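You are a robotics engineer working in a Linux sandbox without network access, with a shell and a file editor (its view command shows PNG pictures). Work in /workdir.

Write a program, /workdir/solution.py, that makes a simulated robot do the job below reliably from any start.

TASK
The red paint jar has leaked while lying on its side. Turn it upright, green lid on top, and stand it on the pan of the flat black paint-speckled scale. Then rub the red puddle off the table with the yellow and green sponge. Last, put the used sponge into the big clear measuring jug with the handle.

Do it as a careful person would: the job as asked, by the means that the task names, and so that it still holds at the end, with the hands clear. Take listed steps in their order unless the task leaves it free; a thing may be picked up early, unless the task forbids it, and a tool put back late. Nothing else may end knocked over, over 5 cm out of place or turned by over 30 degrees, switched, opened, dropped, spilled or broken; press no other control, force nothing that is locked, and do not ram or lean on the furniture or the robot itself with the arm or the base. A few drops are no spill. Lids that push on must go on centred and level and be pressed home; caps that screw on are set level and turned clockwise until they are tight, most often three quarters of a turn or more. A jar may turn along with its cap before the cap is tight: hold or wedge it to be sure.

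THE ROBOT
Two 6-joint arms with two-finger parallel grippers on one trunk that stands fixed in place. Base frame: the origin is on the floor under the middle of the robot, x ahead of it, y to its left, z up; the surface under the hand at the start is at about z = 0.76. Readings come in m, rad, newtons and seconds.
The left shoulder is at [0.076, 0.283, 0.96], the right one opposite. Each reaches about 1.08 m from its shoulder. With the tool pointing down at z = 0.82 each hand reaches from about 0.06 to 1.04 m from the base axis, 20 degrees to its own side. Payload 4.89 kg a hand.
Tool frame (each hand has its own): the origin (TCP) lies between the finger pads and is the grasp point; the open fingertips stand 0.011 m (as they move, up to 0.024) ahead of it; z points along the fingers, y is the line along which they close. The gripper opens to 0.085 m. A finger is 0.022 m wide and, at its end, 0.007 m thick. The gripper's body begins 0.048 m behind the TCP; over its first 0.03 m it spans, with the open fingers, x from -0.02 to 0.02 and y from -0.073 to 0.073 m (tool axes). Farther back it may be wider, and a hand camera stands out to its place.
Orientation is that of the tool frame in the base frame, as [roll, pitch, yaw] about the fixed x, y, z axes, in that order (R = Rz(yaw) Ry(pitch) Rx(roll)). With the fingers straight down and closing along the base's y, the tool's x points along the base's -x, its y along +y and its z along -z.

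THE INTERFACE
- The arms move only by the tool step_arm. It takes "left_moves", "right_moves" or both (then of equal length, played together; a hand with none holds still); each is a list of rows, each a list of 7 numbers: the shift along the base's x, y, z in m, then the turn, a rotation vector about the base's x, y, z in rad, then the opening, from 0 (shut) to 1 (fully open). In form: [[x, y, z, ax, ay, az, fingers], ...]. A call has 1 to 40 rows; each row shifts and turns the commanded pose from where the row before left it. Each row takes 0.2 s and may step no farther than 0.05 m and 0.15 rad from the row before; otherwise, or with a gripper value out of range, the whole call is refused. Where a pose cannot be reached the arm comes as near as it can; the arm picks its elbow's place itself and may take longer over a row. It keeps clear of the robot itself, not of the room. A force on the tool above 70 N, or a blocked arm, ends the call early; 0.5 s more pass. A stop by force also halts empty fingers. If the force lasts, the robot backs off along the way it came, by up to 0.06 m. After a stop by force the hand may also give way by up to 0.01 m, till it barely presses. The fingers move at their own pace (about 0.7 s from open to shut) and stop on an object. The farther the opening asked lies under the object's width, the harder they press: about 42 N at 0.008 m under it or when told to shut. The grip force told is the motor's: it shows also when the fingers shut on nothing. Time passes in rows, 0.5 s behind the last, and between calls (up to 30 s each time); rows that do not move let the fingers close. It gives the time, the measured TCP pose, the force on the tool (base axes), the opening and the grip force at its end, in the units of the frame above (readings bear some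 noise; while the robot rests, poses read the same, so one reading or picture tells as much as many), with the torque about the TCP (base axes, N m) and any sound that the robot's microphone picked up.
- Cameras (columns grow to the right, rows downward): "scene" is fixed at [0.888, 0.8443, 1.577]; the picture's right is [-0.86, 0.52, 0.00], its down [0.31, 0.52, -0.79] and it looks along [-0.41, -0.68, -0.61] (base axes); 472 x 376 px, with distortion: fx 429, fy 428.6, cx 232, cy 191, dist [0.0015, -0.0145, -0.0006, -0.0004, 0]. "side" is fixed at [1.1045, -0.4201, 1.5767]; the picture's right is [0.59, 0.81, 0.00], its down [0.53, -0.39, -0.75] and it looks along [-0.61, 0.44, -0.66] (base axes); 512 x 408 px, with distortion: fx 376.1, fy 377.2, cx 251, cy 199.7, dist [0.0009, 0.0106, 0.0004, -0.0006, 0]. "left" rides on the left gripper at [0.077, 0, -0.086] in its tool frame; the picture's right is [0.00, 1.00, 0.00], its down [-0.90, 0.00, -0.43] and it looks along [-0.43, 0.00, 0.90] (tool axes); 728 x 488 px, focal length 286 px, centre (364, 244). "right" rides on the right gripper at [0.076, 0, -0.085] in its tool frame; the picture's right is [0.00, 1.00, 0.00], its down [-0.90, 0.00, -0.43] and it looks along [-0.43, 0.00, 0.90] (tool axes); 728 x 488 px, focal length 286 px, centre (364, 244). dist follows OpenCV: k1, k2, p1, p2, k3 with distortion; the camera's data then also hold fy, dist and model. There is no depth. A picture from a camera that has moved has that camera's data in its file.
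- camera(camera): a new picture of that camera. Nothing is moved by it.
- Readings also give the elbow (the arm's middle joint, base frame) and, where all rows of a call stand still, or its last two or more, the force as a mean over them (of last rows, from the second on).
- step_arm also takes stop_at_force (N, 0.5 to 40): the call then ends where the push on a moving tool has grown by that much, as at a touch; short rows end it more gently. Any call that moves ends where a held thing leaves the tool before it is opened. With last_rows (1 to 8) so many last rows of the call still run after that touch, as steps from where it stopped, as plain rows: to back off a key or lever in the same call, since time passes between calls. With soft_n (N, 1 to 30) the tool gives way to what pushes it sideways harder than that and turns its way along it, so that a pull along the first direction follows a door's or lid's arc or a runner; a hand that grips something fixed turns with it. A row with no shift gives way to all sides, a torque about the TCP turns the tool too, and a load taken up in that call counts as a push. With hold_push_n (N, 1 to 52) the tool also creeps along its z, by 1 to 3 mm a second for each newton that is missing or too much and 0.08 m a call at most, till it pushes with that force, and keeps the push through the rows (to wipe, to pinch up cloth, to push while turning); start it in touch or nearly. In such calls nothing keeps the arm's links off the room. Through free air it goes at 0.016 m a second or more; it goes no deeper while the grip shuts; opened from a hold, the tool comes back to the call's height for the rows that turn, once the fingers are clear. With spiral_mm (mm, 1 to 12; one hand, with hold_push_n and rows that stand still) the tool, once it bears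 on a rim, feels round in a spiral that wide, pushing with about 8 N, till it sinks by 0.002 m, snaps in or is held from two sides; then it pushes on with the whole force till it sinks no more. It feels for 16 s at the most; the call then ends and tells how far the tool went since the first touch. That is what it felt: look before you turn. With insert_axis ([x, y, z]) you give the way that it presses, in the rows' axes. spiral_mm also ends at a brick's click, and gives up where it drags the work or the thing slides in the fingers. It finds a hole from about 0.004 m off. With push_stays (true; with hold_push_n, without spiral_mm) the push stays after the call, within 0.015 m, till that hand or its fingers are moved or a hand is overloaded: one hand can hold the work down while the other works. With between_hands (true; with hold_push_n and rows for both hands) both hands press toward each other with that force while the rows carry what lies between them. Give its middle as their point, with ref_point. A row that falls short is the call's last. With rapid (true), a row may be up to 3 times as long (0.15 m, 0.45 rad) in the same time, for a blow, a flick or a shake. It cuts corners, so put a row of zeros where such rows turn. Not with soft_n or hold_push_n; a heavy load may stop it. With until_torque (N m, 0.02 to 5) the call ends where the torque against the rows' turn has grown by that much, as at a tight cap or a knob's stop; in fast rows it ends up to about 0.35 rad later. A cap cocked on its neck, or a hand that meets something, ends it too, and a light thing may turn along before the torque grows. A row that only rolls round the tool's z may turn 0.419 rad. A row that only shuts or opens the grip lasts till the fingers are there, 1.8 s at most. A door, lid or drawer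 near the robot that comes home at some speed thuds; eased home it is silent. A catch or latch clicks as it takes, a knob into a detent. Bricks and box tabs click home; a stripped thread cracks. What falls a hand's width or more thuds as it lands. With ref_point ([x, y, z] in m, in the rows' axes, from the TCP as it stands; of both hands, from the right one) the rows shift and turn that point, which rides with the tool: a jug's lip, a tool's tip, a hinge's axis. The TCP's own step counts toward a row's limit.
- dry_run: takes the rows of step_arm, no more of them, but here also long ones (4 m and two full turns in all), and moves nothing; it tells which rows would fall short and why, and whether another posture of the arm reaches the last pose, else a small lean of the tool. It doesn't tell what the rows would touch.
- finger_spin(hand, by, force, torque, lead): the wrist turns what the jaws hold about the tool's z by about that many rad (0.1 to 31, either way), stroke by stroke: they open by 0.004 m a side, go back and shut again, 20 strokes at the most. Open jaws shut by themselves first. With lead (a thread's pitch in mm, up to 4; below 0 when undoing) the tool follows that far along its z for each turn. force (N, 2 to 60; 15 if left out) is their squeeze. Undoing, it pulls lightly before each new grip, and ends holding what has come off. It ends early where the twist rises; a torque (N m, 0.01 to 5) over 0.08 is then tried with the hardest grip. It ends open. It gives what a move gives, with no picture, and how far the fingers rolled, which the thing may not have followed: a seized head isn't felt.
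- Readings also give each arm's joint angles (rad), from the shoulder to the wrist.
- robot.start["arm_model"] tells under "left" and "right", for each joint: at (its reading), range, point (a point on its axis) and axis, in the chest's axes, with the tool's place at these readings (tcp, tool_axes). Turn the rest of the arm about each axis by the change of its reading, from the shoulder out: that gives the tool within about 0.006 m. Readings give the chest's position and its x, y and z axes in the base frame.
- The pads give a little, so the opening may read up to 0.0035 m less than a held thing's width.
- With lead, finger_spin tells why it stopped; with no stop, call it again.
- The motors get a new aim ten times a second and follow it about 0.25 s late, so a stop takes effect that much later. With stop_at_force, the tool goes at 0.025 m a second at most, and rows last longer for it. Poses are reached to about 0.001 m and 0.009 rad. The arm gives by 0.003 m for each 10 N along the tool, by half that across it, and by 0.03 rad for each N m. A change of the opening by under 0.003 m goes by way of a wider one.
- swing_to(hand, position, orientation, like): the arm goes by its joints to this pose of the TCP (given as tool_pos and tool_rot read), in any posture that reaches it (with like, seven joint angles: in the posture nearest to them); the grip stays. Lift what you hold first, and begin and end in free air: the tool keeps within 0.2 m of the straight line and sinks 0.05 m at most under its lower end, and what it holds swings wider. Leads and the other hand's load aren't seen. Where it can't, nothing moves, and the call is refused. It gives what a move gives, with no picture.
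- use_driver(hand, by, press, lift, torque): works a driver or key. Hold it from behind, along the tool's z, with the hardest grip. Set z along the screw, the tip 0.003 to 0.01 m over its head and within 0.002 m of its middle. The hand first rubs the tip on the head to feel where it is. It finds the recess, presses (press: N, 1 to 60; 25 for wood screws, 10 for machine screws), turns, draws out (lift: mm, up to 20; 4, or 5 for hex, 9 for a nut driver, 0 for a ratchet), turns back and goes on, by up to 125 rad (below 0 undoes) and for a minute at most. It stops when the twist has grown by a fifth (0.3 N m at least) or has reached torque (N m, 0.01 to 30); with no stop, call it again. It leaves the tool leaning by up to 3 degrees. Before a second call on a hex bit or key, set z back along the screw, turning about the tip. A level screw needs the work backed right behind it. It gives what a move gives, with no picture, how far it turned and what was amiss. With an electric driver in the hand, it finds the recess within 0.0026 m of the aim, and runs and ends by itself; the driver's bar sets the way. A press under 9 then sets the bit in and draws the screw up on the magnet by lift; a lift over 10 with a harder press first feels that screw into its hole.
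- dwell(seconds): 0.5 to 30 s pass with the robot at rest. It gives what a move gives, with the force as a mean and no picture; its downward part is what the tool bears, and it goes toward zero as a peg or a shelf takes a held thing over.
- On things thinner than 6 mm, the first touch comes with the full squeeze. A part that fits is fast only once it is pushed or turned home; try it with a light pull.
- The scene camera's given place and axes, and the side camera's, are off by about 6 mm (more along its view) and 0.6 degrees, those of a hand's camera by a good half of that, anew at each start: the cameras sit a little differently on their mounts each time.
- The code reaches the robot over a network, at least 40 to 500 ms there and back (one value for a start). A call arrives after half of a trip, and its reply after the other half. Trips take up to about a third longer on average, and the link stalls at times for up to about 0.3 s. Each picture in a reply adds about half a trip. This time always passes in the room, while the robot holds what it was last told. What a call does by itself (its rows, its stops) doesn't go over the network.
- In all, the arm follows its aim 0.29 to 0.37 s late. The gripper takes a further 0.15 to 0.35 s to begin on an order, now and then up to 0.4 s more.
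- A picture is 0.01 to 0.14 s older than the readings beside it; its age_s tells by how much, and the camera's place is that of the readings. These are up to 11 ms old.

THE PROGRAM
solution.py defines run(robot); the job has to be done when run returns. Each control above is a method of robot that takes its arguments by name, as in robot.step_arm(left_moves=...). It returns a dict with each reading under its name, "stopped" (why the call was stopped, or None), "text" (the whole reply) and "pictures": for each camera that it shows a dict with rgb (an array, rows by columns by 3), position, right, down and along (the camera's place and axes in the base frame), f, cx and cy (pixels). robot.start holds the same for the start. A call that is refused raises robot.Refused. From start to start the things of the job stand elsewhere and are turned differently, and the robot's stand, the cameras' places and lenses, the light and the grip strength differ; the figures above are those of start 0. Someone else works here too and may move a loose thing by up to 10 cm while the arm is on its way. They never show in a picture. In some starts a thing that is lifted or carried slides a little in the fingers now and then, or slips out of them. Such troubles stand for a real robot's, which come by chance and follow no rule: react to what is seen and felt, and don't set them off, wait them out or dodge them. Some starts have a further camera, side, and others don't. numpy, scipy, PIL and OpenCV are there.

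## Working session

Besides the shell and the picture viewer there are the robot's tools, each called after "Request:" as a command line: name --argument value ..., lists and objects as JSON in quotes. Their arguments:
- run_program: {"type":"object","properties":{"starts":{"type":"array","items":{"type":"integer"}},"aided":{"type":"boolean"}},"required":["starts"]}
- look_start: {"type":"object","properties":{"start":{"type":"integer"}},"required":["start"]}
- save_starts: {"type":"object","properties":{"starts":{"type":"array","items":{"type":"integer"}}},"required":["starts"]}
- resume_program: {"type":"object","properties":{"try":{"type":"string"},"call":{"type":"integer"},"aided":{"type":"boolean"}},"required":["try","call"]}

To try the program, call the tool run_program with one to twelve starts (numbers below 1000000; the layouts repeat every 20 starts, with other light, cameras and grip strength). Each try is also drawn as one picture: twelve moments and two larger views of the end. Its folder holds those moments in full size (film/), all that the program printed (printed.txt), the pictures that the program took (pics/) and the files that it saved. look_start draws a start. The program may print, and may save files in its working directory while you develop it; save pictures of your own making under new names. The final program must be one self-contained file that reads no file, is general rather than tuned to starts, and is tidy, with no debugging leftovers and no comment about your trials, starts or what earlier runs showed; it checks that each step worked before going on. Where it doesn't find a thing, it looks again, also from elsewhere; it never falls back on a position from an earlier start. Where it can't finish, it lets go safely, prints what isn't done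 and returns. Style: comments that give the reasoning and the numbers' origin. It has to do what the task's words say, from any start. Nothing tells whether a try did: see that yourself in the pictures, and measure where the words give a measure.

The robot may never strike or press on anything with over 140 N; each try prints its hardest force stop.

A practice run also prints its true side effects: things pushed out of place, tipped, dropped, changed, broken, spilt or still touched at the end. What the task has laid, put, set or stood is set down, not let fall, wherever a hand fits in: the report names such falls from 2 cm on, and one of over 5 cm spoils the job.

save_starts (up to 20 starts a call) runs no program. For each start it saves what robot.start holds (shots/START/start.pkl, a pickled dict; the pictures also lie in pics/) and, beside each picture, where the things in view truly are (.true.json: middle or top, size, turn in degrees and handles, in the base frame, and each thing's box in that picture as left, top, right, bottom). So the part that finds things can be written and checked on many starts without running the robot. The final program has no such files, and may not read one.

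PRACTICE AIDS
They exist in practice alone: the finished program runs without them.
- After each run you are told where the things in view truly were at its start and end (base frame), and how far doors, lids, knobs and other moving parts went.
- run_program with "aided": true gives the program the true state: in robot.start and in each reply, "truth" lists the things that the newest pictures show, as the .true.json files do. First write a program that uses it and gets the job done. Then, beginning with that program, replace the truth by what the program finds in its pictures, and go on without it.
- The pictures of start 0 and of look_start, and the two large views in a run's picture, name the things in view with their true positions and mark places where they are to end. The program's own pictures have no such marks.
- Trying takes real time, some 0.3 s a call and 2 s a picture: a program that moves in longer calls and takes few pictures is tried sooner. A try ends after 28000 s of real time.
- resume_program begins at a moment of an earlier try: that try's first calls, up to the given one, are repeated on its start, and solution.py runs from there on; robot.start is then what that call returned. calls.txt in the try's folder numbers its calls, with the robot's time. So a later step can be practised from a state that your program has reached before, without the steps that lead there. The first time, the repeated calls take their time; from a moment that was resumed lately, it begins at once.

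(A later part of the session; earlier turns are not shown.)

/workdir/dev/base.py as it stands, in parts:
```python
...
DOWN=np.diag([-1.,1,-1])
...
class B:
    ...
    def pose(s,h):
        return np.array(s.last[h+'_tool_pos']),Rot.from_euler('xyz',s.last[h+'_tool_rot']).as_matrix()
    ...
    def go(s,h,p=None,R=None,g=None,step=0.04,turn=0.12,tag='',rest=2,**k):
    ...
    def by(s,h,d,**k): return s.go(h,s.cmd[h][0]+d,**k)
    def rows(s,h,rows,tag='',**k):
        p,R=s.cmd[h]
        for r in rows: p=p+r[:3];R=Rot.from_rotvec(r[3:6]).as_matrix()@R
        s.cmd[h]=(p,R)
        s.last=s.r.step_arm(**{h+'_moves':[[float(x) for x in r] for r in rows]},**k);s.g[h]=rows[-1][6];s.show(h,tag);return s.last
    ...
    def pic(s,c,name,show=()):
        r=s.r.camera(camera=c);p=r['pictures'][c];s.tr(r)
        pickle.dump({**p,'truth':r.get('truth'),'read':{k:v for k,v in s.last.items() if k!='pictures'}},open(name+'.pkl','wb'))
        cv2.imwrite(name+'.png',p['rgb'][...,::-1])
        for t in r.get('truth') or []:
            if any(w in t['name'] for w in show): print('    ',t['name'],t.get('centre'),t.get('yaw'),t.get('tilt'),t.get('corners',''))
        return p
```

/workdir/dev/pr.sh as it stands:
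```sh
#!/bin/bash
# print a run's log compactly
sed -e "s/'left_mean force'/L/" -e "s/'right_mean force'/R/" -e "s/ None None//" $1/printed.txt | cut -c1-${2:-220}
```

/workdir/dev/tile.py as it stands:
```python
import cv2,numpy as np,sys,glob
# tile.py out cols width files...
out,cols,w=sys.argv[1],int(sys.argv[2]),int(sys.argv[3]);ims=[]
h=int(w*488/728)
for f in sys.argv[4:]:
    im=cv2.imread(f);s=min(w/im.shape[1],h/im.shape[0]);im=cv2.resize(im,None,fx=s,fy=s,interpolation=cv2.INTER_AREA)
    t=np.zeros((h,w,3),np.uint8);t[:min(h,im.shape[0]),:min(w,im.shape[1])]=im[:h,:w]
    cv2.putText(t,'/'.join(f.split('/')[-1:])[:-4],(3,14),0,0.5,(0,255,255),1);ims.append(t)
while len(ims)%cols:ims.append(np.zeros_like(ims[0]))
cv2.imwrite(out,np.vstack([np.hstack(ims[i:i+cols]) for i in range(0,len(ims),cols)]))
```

View /workdir/dev/v.png

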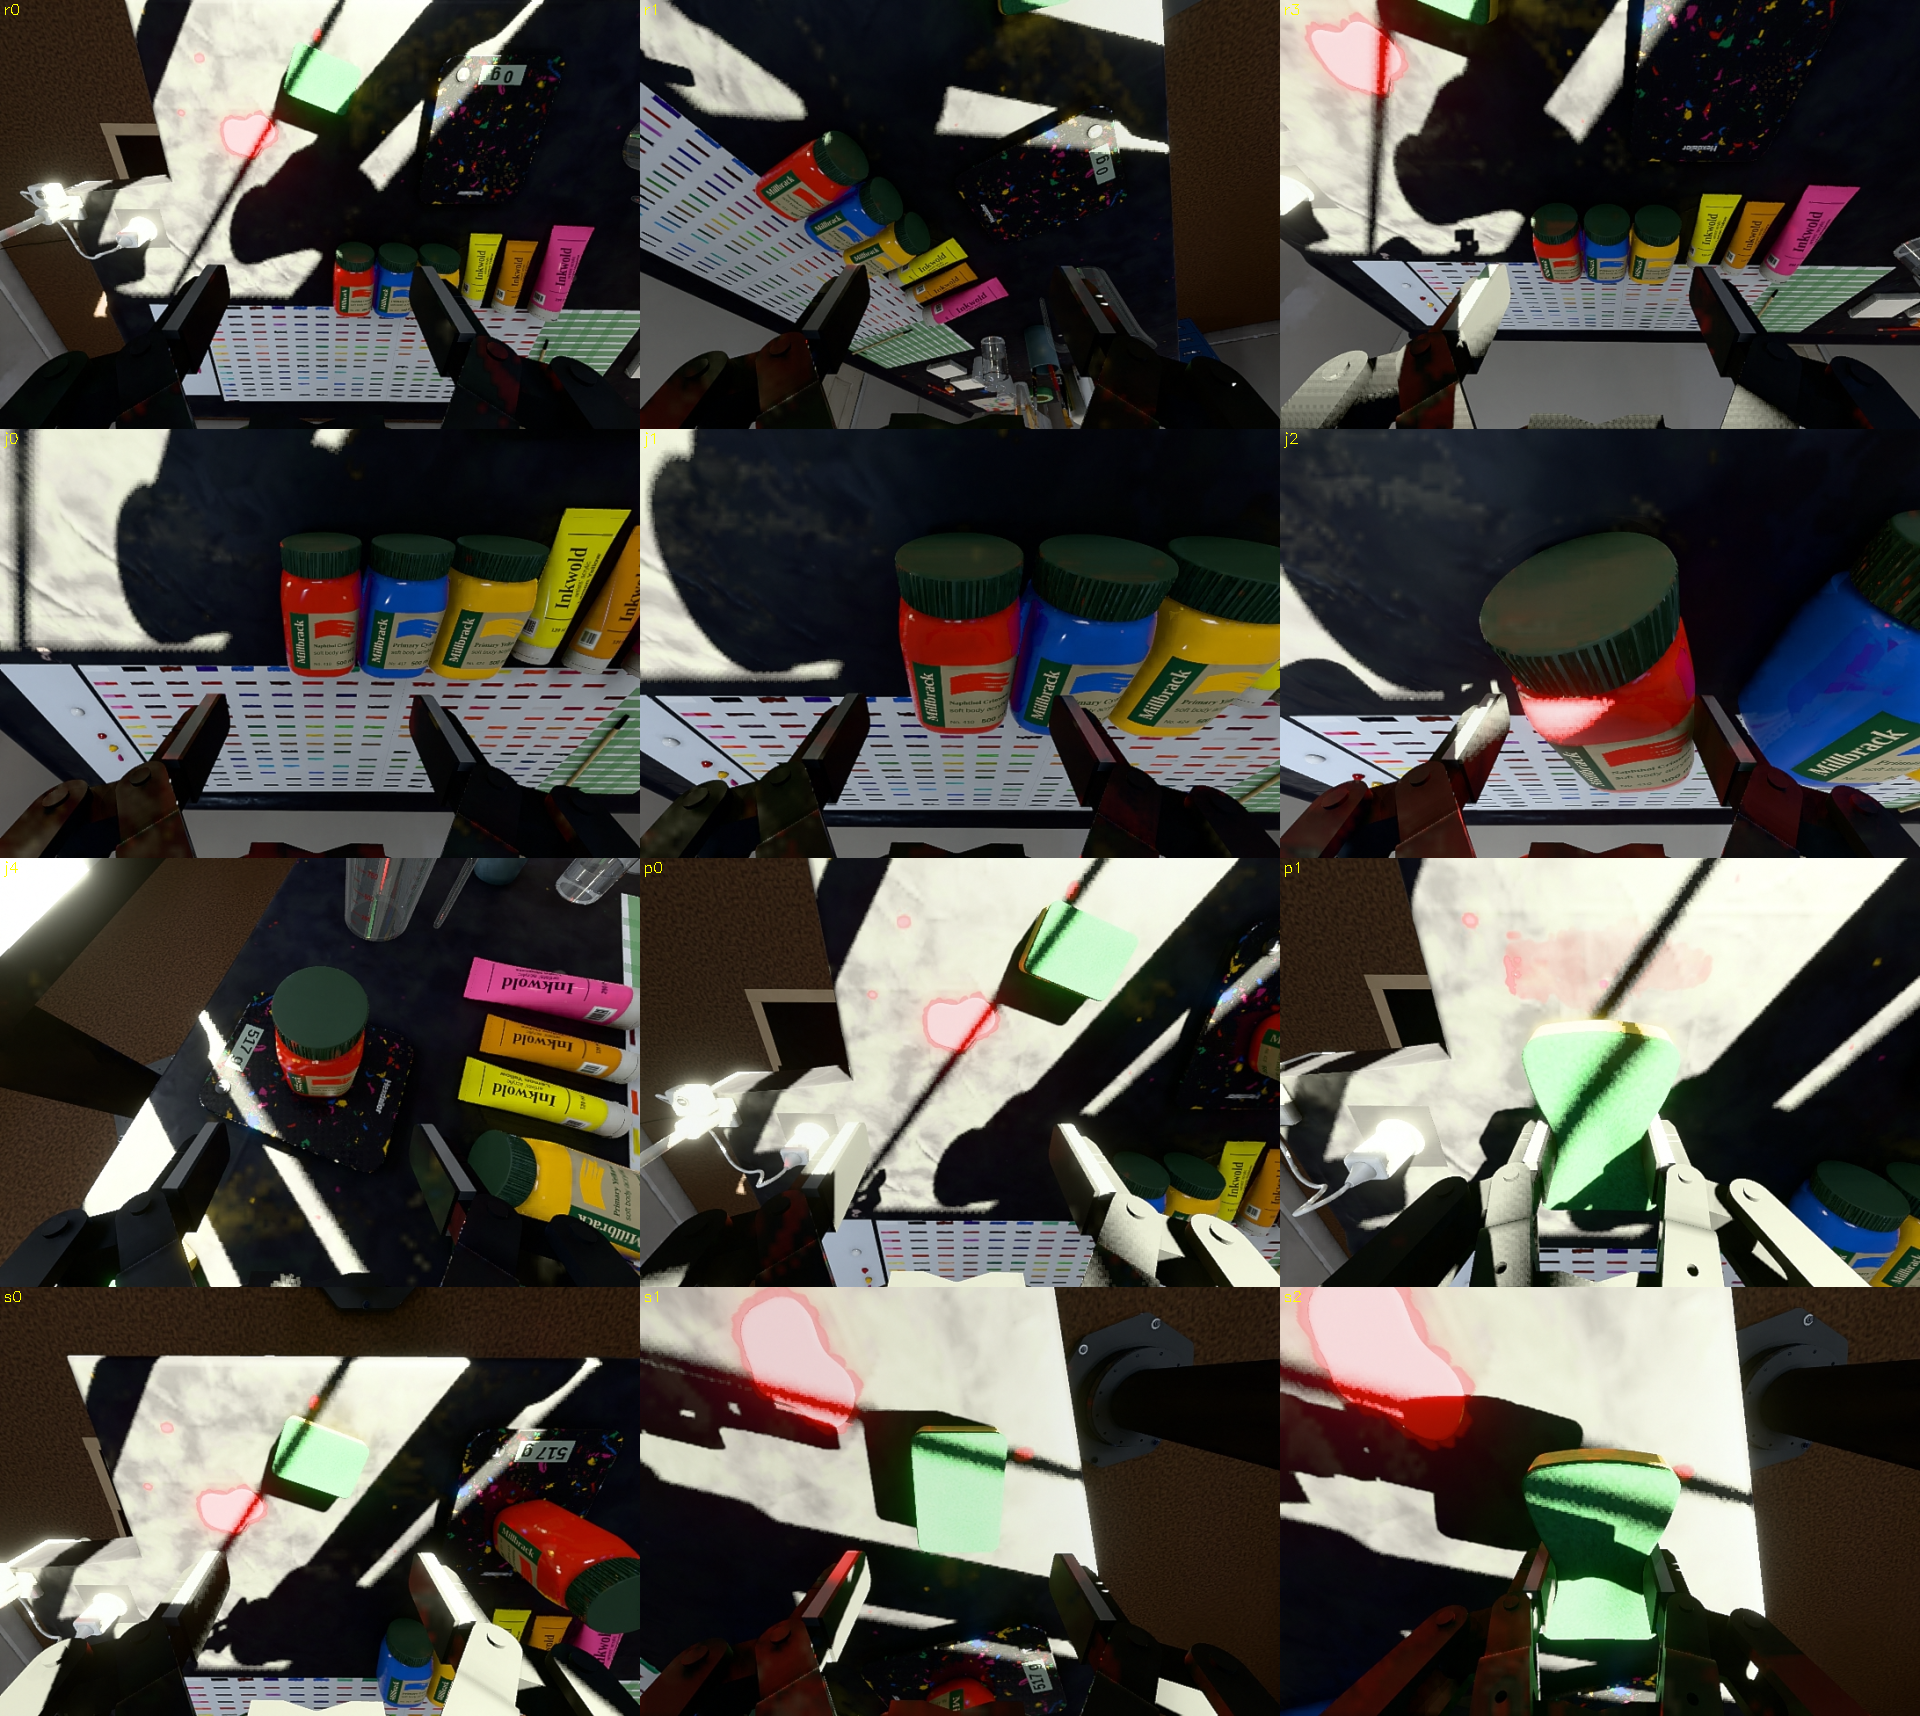

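View /workdir/start0/pics/000_scene.png

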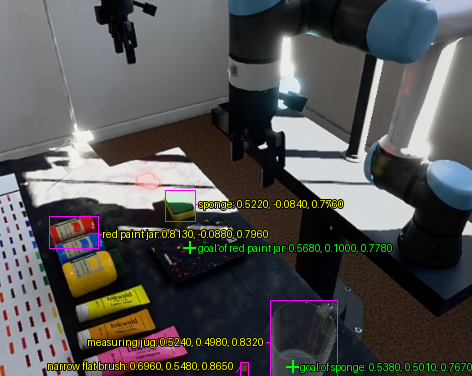

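```bash
cd /workdir; python dev/tile.py dev/v.png 3 728 runs/007_start{1,2,3}/p0.png runs/007_start{1,2,3}/p1.png; bash dev/pr.sh runs/007_start1 200 | sed -n 28,70p
```

```text
 t 42.9 r [ 0.8648 -0.0951  0.8508] err [-0.2  0.9 -0.2] [ 0.   0.2 -0.1] F [-0.1, 0.5, 0.0] T [0.0, 0.01, 0.0] w 0.0854 0.0  {L: [-0.07, -0.1, -0.06], R: [-0.04, 0.18, -0.32]}
groove t 44.9 r [ 0.8637 -0.0955  0.8325] err [-1.3  0.5 -0.5] [ 0.   0.2 -0.1] F [-0.2, -0.5, -0.8] T [0.01, 0.05, -0.01] w 0.0854 0.1  {L: [-0.2, 0.09, -0.25], R: [0.01, 0.0, -0.07]}
push1 t 47.0 r [ 0.8647 -0.1125  0.8327] err [-0.3  1.5  1.7] [ 0.4  0.1 -0.2] F [-0.1, 2.1, 3.9] T [0.23, 0.04, 0.01] w 0.0854 0.4  {L: [-0.06, 0.09, -0.35], R: [-0.51, 2.56, 3.91]}
push2 t 49.8 r [ 0.8643 -0.1466  0.8229] err [-0.7  2.4  4.9] [ 0.7 -0.2 -0.1] F [0.0, 3.7, 8.6] T [0.4, -0.08, 0.01] w 0.0856 0.4  {L: [0.42, 0.14, -0.15], R: [0.62, 3.59, 8.36]}
     red paint jar [0.873, -0.139, 0.796] 105.0 90 
     blue paint jar [0.864, -0.011, 0.796] 90.0 90 
tilt t 52.4 r [ 0.8607 -0.143   0.8091] err [-0.3  0.5  1.1] [-0.1  0.1  0.1] F [-0.6, 0.6, -0.7] T [-0.01, -0.04, -0.01] w 0.0854 0.0  {L: [0.04, -0.13, -0.16], R: [-0.37, -0.23, 0.06]}
grip t 55.0 r [ 0.8607 -0.143   0.8104] err [-0.3  0.5  2.4] [-0.  -0.1 -0.1] F [1.5, 0.0, 3.0] T [0.01, -0.05, 0.02] w 0.0749 23.7  {L: [0.08, 0.04, -0.1], R: [0.06, -0.02, 1.98]}
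carry t 56.7 r [ 0.8607 -0.1427  0.8282] err [-0.3  0.8  0.2] [-0.1  0.1 -0.2] F [0.6, 1.2, -3.6] T [-0.02, 0.05, 0.0] w 0.0742 22.6  {L: [-0.09, 0.14, -0.1], R: [-0.11, -0.24, -4.12]}
carry t 59.3 r [ 0.7818 -0.1423  0.8724] err [ 0.8  1.2 -0.6] [-0.1  0.1  0. ] F [-0.7, 0.5, -5.0] T [0.01, -0.02, 0.01] w 0.0734 21.0  {L: [0.02, -0.13, 0.15], R: [-0.33, -0.03, -4.75]}
carry t 62.6 r [ 0.7199 -0.1429  0.8725] err [-1.1  0.6 -0.5] [-0.1 -0.1  0.2] F [0.5, -0.9, -5.7] T [-0.02, -0.02, 0.02] w 0.0734 21.2  {L: [0.03, 0.04, -0.16], R: [-0.12, 0.02, -5.06]}
carry t 65.6 r [ 0.6172 -0.0008  0.8657] err [-0.8 -0.8  0.7] [-0.1 -0.1  0.2] F [0.0, 0.2, -3.9] T [-0.16, -0.06, -0.03] w 0.0734 20.7  {L: [0.02, -0.02, 0.17], R: [-0.64, 0.27, -5.06]}
carry t 67.7 r [0.6166 0.0894 0.8588] err [-1.4  0.4 -1.2] [-0.1  0.   0.2] F [0.1, -0.9, -4.7] T [-0.13, -0.02, -0.04] w 0.0731 20.6  {L: [-0.15, -0.01, 0.04], R: [-0.34, 0.69, -0.27]}
     red paint jar [0.61, 0.106, 0.842] 18.0 1 
     paint scale pan None -90.0 None 
     blue paint jar [0.864, -0.011, 0.796] 90.0 90 
down t 69.2 r [0.6171 0.0889 0.8582] err [0. 0. 0.] [0. 0. 0.] F [0.3, -0.9, -3.6] T [-0.02, 0.02, -0.02] w 0.0731 20.6 stopped in row 3 (right hand): the force on the tool changed by as much as was a
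 t 70.6 r [0.617  0.0892 0.8583] err [-0.1  0.3  0.1] [-0.  -0.1 -0. ] F [-0.5, -0.9, -4.9] T [-0.09, 0.04, 0.0] w 0.0731 20.3  {L: [0.04, 0.17, 0.2], R: [-0.2, -0.32, -3.84]}
grip t 72.3 r [0.617  0.0892 0.8583] err [-0.1  0.3  0.1] [-0.  -0.1 -0. ] F [-0.5, 0.6, 0.5] T [0.01, 0.0, 0.01] w 0.0854 0.1  {L: [0.11, -0.24, -0.01], R: [0.05, 0.13, -0.9]}
 t 75.1 r [0.6467 0.0101 0.9444] err [-0.   0.8  1.4] [ 0.  -0.2 -0.1] F [-0.3, 0.3, 0.0] T [0.04, 0.03, 0.02] w 0.0854 0.0  {L: [-0.13, 0.31, 0.24], R: [0.02, -0.31, 0.38]}
     red paint jar [0.611, 0.106, 0.841] 18.0 0 
     paint scale pan None -90.0 None 
     blue paint jar [0.864, -0.011, 0.796] 90.0 90 
 t 76.9 r [ 0.6459 -0.041   0.9942] err [-0.8 -0.3  1.2] [ 0.1 -0.1 -0.1] F [0.7, 0.0, 0.8] T [0.01, 0.02, 0.02] w 0.0854 0.0  {L: [-0.17, 0.41, 0.01], R: [-0.65, -0.46, -0.12]}
p0 t 80.7 r [ 0.6005 -0.2691  0.9811] err [-1.1  0.9  1.1] [ 0.3 -0.1 -0. ] F [-0.7, 0.3, 0.2] T [-0.01, 0.0, -0.03] w 0.0854 0.1  {L: [0.19, 0.22, -0.09], R: [0.3, -0.31, 0.12]}
     sponge [0.523, -0.152, 0.776] [[0.48, -0.184, 0.763], [0.536, -0.204, 0.763], [0.566, -0.12, 0.777], [0.51, -0.1, 0.763]]
s0 t 83.1 r [ 0.5232 -0.1514  0.9762] err [0.2 0.6 0.2] [ 0.4 -0.1 -0. ] F [0.5, 0.1, -0.3] T [0.03, 0.04, 0.0] w 0.0854 0.0  {L: [-0.09, -0.03, 0.03], R: [-0.43, 0.54, -0.02]}
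     sponge [0.523, -0.152, 0.776] [[0.48, -0.184, 0.763], [0.536, -0.204, 0.763], [0.566, -0.12, 0.777], [0.51, -0.1, 0.763]]
s1 t 86.9 r [ 0.5226 -0.1503  0.8763] err [-0.4  1.7  0.3] [-0.   0.4  0. ] F [0.4, 0.2, -0.7] T [0.02, -0.02, -0.02] w 0.0854 0.2  {L: [0.01, -0.11, -0.05], R: [0.18, -0.17, -0.28]}
     sponge [0.523, -0.152, 0.776] [[0.48, -0.184, 0.763], [0.536, -0.204, 0.763], [0.566, -0.12, 0.777], [0.51, -0.1, 0.763]]
 t 89.5 r [ 0.5238 -0.1513  0.7911] err [0.8 0.7 1.1] [-0.   0.4  0. ] F [0.7, 0.0, 0.5] T [0.01, 0.02, 0.03] w 0.0854 0.0  {L: [0.0, -0.35, 0.27], R: [0.14, -0.01, -0.44]}
grip t 91.7 r [ 0.5238 -0.1509  0.7929] err [0.8 1.1 2.9] [0.1 0.2 0. ] F [-0.2, -0.7, 5.1] T [0.02, 0.02, 0.0] w 0.0421 8.2  {L: [0.1, 0.1, 0.05], R: [0.04, -0.05, 3.82]}
lift t 93.8 r [ 0.5224 -0.1512  0.8303] err [-0.6  0.8  0.3] [-0.   0.3  0. ] F [-0.1, 0.0, 0.5] T [0.05, -0.02, 0.01] w 0.0408 6.8  {L: [-0.34, 0.43, -0.09], R: [-0.02, -0.18, -0.13]}
     sponge [0.522, -0.152, 0.807] [[0.478, -0.182, 0.794], [0.537, -0.203, 0.795], [0.566, -0.123, 0.795], [0.507, -0.101, 0.794]]
 t 97.5 r [ 0.6002 -0.2686  0.8114] err [-1.4  1.4  1.4] [ 0.3 -0.1 -0. ] F [-0.3, -0.8, -1.0] T [0.0, 0.01, -0.02] w 0.0408 6.6  {L: [-0.29, 0.06, 0.08], R: [0.33, -0.08, 0.03]}
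touch t 100.1 r [ 0.6014 -0.2691  0.7976] err [0. 0. 0.] [0. 0. 0.] F [-0.1, 0.2, 2.0] T [0.02, 0.02, 0.0] w 0.0414 7.8 stopped in row 10 (right hand): the force on the tool changed by as much as was 
wipe t 107.8 r [ 0.6015 -0.2066  0.7907] err [ 0.1 -0.  -6.9] [-0.3 -0.2  0.1] F [-0.5, -3.0, 6.1] T [-0.13, -0.01, 0.01] w 0.042 9.1  
wipe t 114.6 r [ 0.6019 -0.207   0.7904] err [ 0.5 -0.4 -7.2] [-0.3 -0.2  0.1] F [-0.4, -4.1, 7.2] T [-0.11, 0.01, 0.03] w 0.042 8.7  
lift t 116.1 r [ 0.5995 -0.2061  0.8367] err [-2.4  0.9 -3.7] [ 0.3  0.1 -0. ] F [-0.4, 0.1, 0.2] T [-0.02, -0.02, -0.05] w 0.0409 7.2  {L: [-0.16, -0.08, -0.16], R: [-0.28, 0.09, 0.09]}
p1 t 118.1 r [ 0.6675 -0.272   0.8977] err [-4.1 -2.  -2.3] [0.  0.4 0. ] F [-0.6, 0.0, -0.2] T [-0.01, 0.01, 0.01] w 0.0409 6.6  {L: [0.05, 0.12, 0.27], R: [0.03, -0.23, 0.06]}
     sponge [0.667, -0.272, 0.874] [[0.624, -0.24, 0.862], [0.624, -0.303, 0.862], [0.709, -0.304, 0.862], [0.71, -0.241, 0.861]]
offer t 122.5 r [ 0.5864 -0.1605  0.8567] err [-1.6 -0.5 -3.3] [-0.2  0.2 -0.2] F [-0.1, -0.7, 0.8] T [0.02, -0.02, 0.01] w 0.0409 7.0  {L: [-0.01, -0.02, 0.02], R: [-0.15, -0.04, -0.07]}
     sponge [0.586, -0.145, 0.84] [[0.555, -0.105, 0.861], [0.557, -0.185, 0.818], [0.615, -0.186, 0.818], [0.618, -0.106, 0.861]]
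```

View /workdir/dev/v.png

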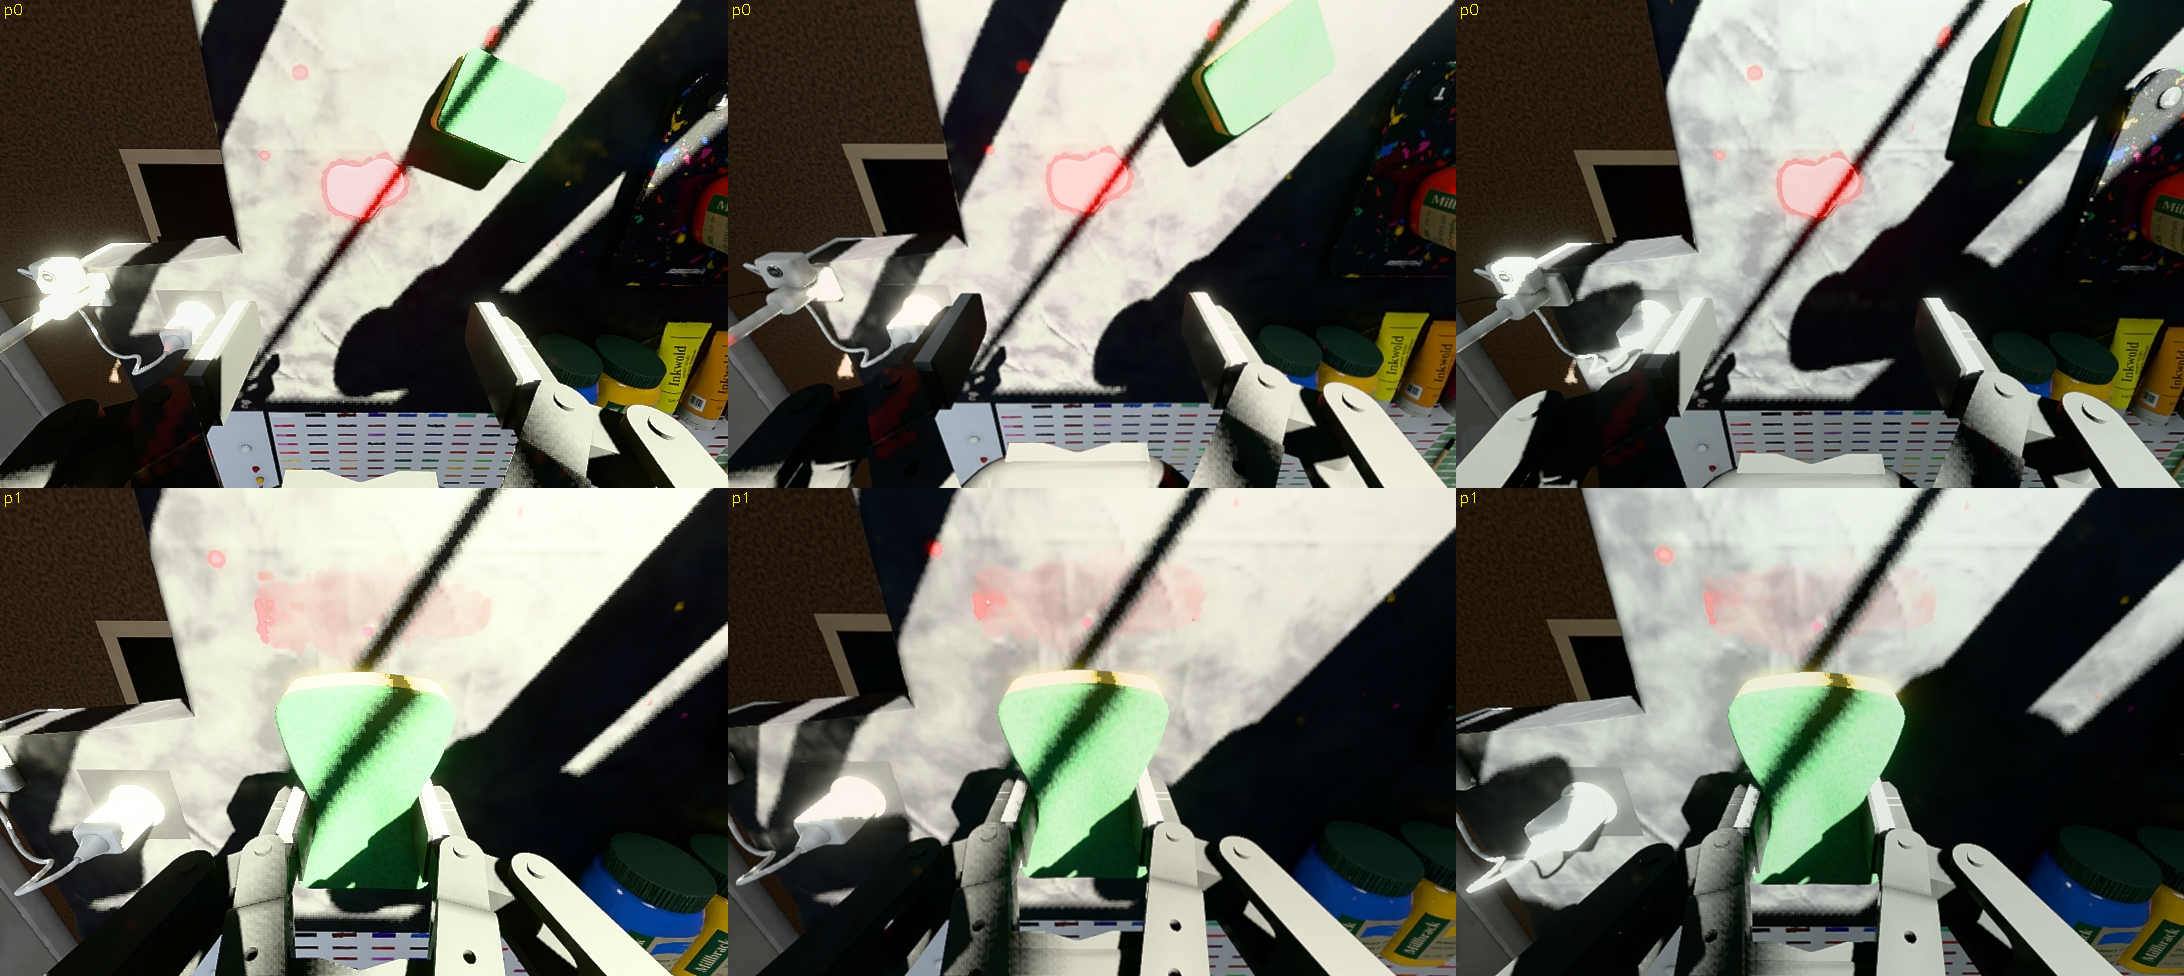

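```bash
cd /workdir; ls runs/004_start0 runs/005_start0 runs/008_start2| tr '\n' ' '; grep -n "wipe\|hold_push" runs/00[2345]_start0/solution.py | cut -c1-220; cut -c1-150 runs/007_start1/calls.txt | sed -n 38,62p
```

```text
runs/004_start0: a0.pkl a0.png a1.pkl a1.png a2.pkl a2.png a3.pkl a3.png a4.pkl a4.png a5.pkl a5.png a6.pkl a6.png a7.pkl a7.png a8.pkl a8.png a9.pkl a9.png b0.pkl b0.png b1.pkl b1.png calls.txt film film.png pics printed.txt solution.py  runs/005_start0: a0.pkl a0.png a1.pkl a1.png a2.pkl a2.png a3.pkl a3.png a4.pkl a4.png a5.pkl a5.png a6.pkl a6.png a7.pkl a7.png a8.pkl a8.png a9.pkl a9.png b0.pkl b0.png b1.pkl b1.png b2.pkl b2.png b3.pkl b3.png calls.txt film film.png pics printed.txt solution.py  runs/008_start2: calls.txt film film.png pics printed.txt solution.py runs/004_start0/solution.py:68:    r=b.rows(h,[[0,0.01,0,0,0,0,g]]*4+[[0,-0.01,0,0,0,0,g]]*8+[[0,0.01,0,0,0,0,g]]*4,hold_push_n=8);print(r['text'].split('\n')[-1]);b.pic(h,'a5',J)
runs/004_start0/solution.py:74:    r=b.rows(h,([[0,0.01,0,0,0,0,g]]*4+[[0,-0.01,0,0,0,0,g]]*8+[[0,0.01,0,0,0,0,g]]*4)*2,hold_push_n=8);b.pic(h,'a8',J)
38 70.6 s step_arm
39 72.3 s step_arm
40 75.1 s step_arm
41 75.2 s camera
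42 76.9 s step_arm
43 80.7 s step_arm
44 80.8 s camera
45 83.1 s step_arm
46 83.2 s camera
47 86.9 s step_arm
48 87.1 s camera
49 89.5 s step_arm
50 91.7 s step_arm
51 93.8 s step_arm
52 94.0 s camera
53 97.5 s step_arm
54 100.1 s step_arm
55 107.8 s step_arm
56 114.6 s step_arm
57 116.1 s step_arm
58 118.1 s step_arm
59 118.2 s camera
60 122.5 s step_arm
61 122.7 s camera
62 125.7 s step_arm
```

```bash
cd /workdir; sed -n 58,80p runs/004_start0/solution.py | cut -c1-220; python dev/tile.py dev/v.png 3 728 runs/004_start0/a{4,5,6,7,8,9}.png
```

```text
    for g in (0.66,0.6,0.54,0.48):
        b.grip(h,g)
    b.pic(h,'a1',J)
    b.by(h,[0,0,0.04],step=0.01); b.pic(h,'a2',J)
    b.go(h,[pud[0],pud[1],0.805],DOWN,step=0.02); b.pic(h,'a3',J)
    b.by(h,[0,0,-0.03],step=0.002,stop_at_force=3);b.go(h)
    for i in range(4):
        b.by(h,[0,0,-0.001])
    b.pic(h,'a4',J)
    g=b.g[h]
    r=b.rows(h,[[0,0.01,0,0,0,0,g]]*4+[[0,-0.01,0,0,0,0,g]]*8+[[0,0.01,0,0,0,0,g]]*4,hold_push_n=8);print(r['text'].split('\n')[-1]);b.pic(h,'a5',J)
    b.cmd[h]=b.pose(h)
    b.by(h,[0,0,0.12]);b.pic(h,'a6',J)
    b.go(h,[pud[0]+0.1,pud[1],0.95],Ry(20)@DOWN);b.pic(h,'a7',J)
    b.go(h,[pud[0],pud[1],0.805],DOWN,step=0.02)
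    b.by(h,[0,0,-0.03],step=0.002,stop_at_force=3)
    r=b.rows(h,([[0,0.01,0,0,0,0,g]]*4+[[0,-0.01,0,0,0,0,g]]*8+[[0,0.01,0,0,0,0,g]]*4)*2,hold_push_n=8);b.pic(h,'a8',J)
    b.cmd[h]=b.pose(h)
    b.by(h,[0,0,0.12])
    b.go(h,[pud[0]+0.1,pud[1],0.95],Ry(20)@DOWN);b.pic(h,'a9',J)
    b.go(h,[0.55,-0.05,0.92],Rx(45)@Rz(90)@DOWN)
    b.go('left',[0.55,0.10,1.07],Rx(-45)@DOWN);b.pic('left','b0',J);b.pic(h,'b1',J)
```

View /workdir/dev/v.png

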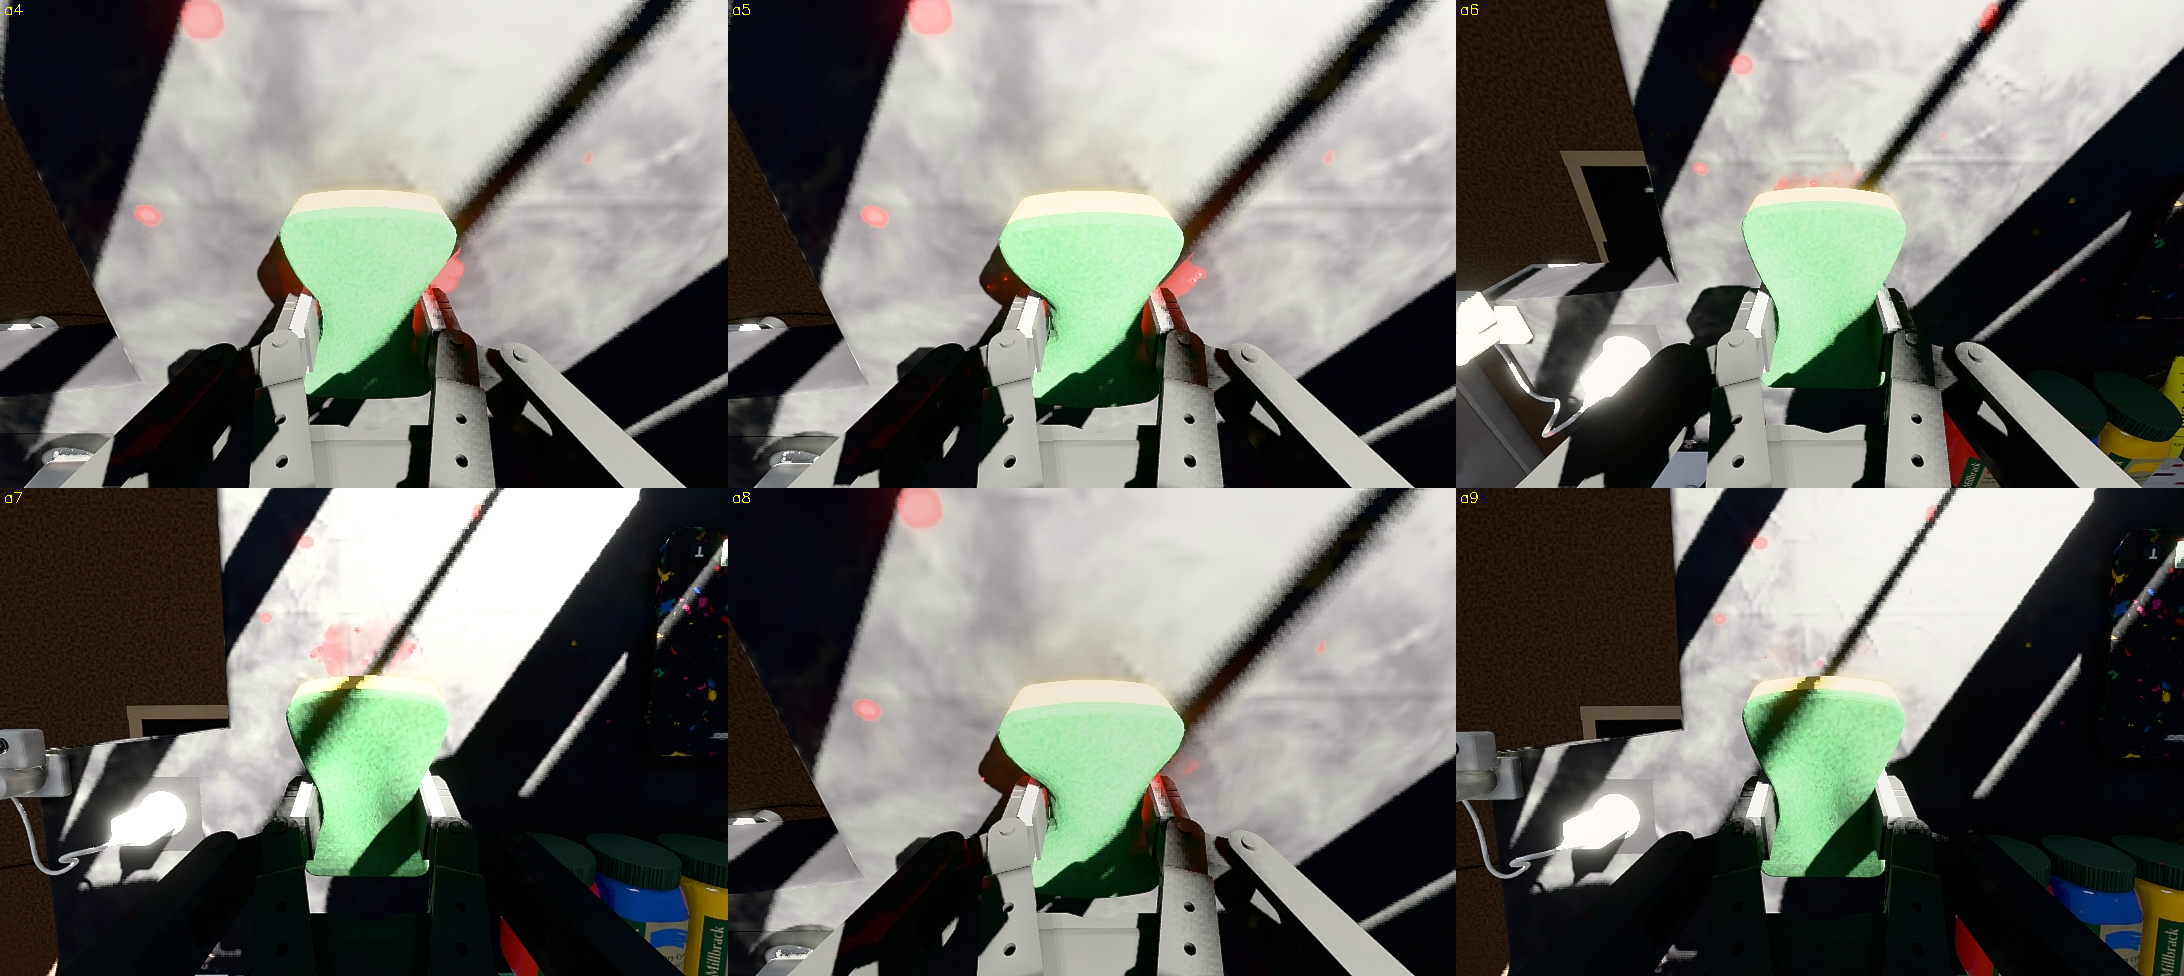

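```bash
cd /workdir; cat > dev/w1.py <<'E'
def run(robot):
    b=B(robot);h='right';b.g[h]=g=0.45
    pud=np.array([0.6016,-0.27,0.76])
    def see(n):
        b.cmd[h]=(b.pose(h)[0],DOWN);b.by(h,[0,0,0.03],rest=0)
        b.go(h,pud+[0.085,0,0.10],DOWN);b.pic(h,n)
    def down(d=(0,0)):
        b.go(h,pud+[d[0],d[1],0.045],DOWN);b.by(h,[0,0,-0.03],step=0.002,stop_at_force=3,tag='touch',rest=0)
    down()
    b.rows(h,[[0,0,0,0,0,0,g]]*30,hold_push_n=7,tag='blot');see('w0')
    down()
    b.rows(h,[[0,0,0,0,0,0,g]]*5+[[0,0.005,0,0,0,0,g]]*8+[[0,-0.005,0,0,0,0,g]]*16+[[0,0.005,0,0,0,0,g]]*8,hold_push_n=7,tag='slow');see('w1')
    for i in range(4):
        down()
        b.rows(h,[[0,0,0,0,0,0,g]]*5+[[0,0.01,0,0,0,0,g]]*4+[[0,-0.01,0,0,0,0,g]]*8+[[0,0.01,0,0,0,0,g]]*8+[[0,-0.01,0,0,0,0,g]]*8+[[0,0.01,0,0,0,0,g]]*4,hold_push_n=7,tag='slow');see('w%d'%(i+2))
E
cat dev/base.py dev/w1.py > solution.py
```

```text
(no output)
```

Request:
resume_program --try "007_start1" --call 53 --aided true

```text
start 1: the program ran to its end; ended at 183 s after 36 calls; force stops 0; side effects: sponge is still touched; picture: runs/009_start1/film.png
truly, at the start (base frame, m): red paint jar middle [0.863, -0.089, 0.796], turned 90.0 degrees; paint scale pan top [0.618, 0.1, 0.778], turned -90.0 degrees; sponge middle [0.523, -0.152, 0.776]; measuring jug middle [0.615, 0.383, 0.832], turned -14.0 degrees; paint scale middle [0.6, 0.1, 0.769], turned -90.0 degrees; paint scale tare button middle [0.514, 0.045, 0.779], slid to -0.0 (shut 0.0, open 0.002); paint jar lid middle [0.807, -0.089, 0.796], turned 90.0 degrees
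truly, at the end (base frame, m): red paint jar middle [0.611, 0.106, 0.841], turned 18.0 degrees; paint scale pan top [0.618, 0.1, 0.778], turned -90.0 degrees; sponge middle [0.684, -0.269, 0.833]; measuring jug middle [0.615, 0.383, 0.832], turned -14.0 degrees; lamp adapter middle [0.774, -0.492, 0.782], turned 90.0 degrees; paint jar lid middle [0.809, -0.011, 0.796], turned 90.0 degrees; blue paint jar middle [0.864, -0.011, 0.796], turned 90.0 degrees; narrow flat brush middle [0.746, 0.548, 0.865], turned -40.0 degrees; wide flat brush middle [0.755, 0.597, 0.865], turned -160.0 degrees; paint jar lid middle [0.81, 0.065, 0.796], turned 90.0 degrees; lamp cord middle [0.777, -0.611, 0.78]; paint scale tare button middle [0.514, 0.045, 0.779], slid to -0.0 (shut 0.0, open 0.002); paint jar lid middle [0.611, 0.106, 0.896], turned 18.0 degrees; detail brush middle [0.794, 0.565, 0.865], turned 80.0 degrees; paint scale middle [0.6, 0.1, 0.769], turned -90.0 degrees; yellow paint jar middle [0.865, 0.065, 0.796], turned 90.0 degrees
truly, parts that move: paint scale tare button slides from 0 (shut) to 2 (open) mm: -0 at the start, -0 to -0 on the way, -0 at the end; lemon tube lid turns from 0 (shut) to 150 (open) degrees: -0 at the start, -0 to -0 on the way, -0 at the end; ochre tube lid turns from 0 (shut) to 150 (open) degrees: -0 at the start, -0 to -0 on the way, -0 at the end; magenta tube lid turns from 0 (shut) to 150 (open) degrees: 0 at the start, 0 to 0 on the way, 0 at the end; clamp lamp key slides from 0 (shut) to 2 (open) mm: -0 at the start, -0 to -0 on the way, -0 at the end
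 commanded pose now lies on the row's line, as far along as the tool got 
slow t 151.2 r [ 0.6017 -0.2706  0.791 ] err [ 1.1 -1.8 -7.1] [-0.3 -0.2 -0.1] F [0.3, -4.1, 6.7] T [-0.1, 0.02, 0.02] w 0.0419 8.8  
 t 152.2 r [ 0.6    -0.2683  0.8171] err [-1.7  2.3 -3.9] [-0.2  0.1 -0.1] F [-0.5, 0.2, -0.8] T [0.01, 0.0, 0.0] w 0.0408 6.5  
 t 153.9 r [ 0.6853 -0.2664  0.8561] err [-1.3  3.6 -3.9] [-0.2  0.2 -0. ] F [-0.2, -0.6, 0.3] T [0.03, -0.02, 0.02] w 0.0408 6.0  {'left_mean force': [0.03, 0.0, -0.13], 'right_mean force': [0.44, -0.14, -0.06]}
 t 155.9 r [ 0.5997 -0.2674  0.8033] err [-1.9  2.6 -1.7] [-0.2  0.1 -0.1] F [-1.1, 0.6, -0.4] T [0.0, 0.01, -0.02] w 0.0408 6.4  {'left_mean force': [-0.03, 0.12, 0.13], 'right_mean force': [-0.28, -0.36, -0.04]}
touch t 157.5 r [ 0.6009 -0.2678  0.7985] err [0. 0. 0.] [0. 0. 0.] F [-0.3, -0.1, 2.3] T [-0.02, 0.01, 0.01] w 0.0412 6.6 stopped in row 4 (right hand): the force on the tool changed by as much as was asked; the commanded pose now lies on the row's line, as far along as the tool got 
slow t 165.6 r [ 0.6014 -0.2696  0.7908] err [ 0.5 -1.8 -7.7] [-0.3 -0.1  0. ] F [0.2, -4.1, 6.8] T [-0.11, 0.03, 0.01] w 0.0421 8.7  
 t 166.6 r [ 0.6014 -0.2687  0.8178] err [ 0.   0.9 -3. ] [-0.  -0.2 -0.1] F [-0.6, -0.2, -0.2] T [0.01, -0.02, 0.0] w 0.0407 6.6  
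 t 168.3 r [ 0.6861 -0.269   0.8571] err [-0.5  1.  -2.9] [-0.  -0.1 -0.1] F [0.0, 0.1, 0.0] T [0.01, 0.0, -0.03] w 0.0407 6.3  {'left_mean force': [-0.2, -0.16, 0.06], 'right_mean force': [0.42, -0.1, 0.21]}
 t 170.4 r [ 0.5999 -0.2693  0.8012] err [-1.7  0.7 -3.8] [-0.  -0.2 -0.1] F [-0.2, -0.2, -0.5] T [0.0, -0.02, -0.01] w 0.0407 7.0  {'left_mean force': [0.3, 0.14, -0.1], 'right_mean force': [-0.4, 0.28, 0.23]}
touch t 172.1 r [ 0.6005 -0.2685  0.7976] err [0. 0. 0.] [0. 0. 0.] F [0.0, -0.6, 2.6] T [-0.05, 0.0, -0.04] w 0.0411 7.2 stopped in row 5 (right hand): the force on the tool changed by as much as was asked; the commanded pose now lies on the row's line, as far along as the tool got 
slow t 180.3 r [ 0.6014 -0.2694  0.7908] err [ 0.9 -0.9 -6.8] [-0.3 -0.2 -0. ] F [-1.1, -3.2, 6.7] T [-0.1, 0.03, 0.02] w 0.042 8.1  
 t 181.2 r [ 0.5999 -0.2677  0.8174] err [-1.5  1.7 -3.4] [ 0.  -0.2 -0.1] F [0.0, -0.5, 0.6] T [-0.01, -0.01, -0.02] w 0.0406 6.0  
 t 183.0 r [ 0.6847 -0.2693  0.8562] err [-1.9  0.7 -3.8] [ 0.  -0.1 -0.1] F [-0.3, -0.1, 0.2] T [0.02, 0.01, 0.03] w 0.0406 6.0  {'left_mean force': [-0.17, -0.2, 0.2], 'right_mean force': [0.36, -0.13, 0.23]}
```

```bash
cd /workdir; python dev/tile.py dev/v.png 3 728 runs/009_start1/w{0,1,2,3,4,5}.png
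```

```text
(no output)
```

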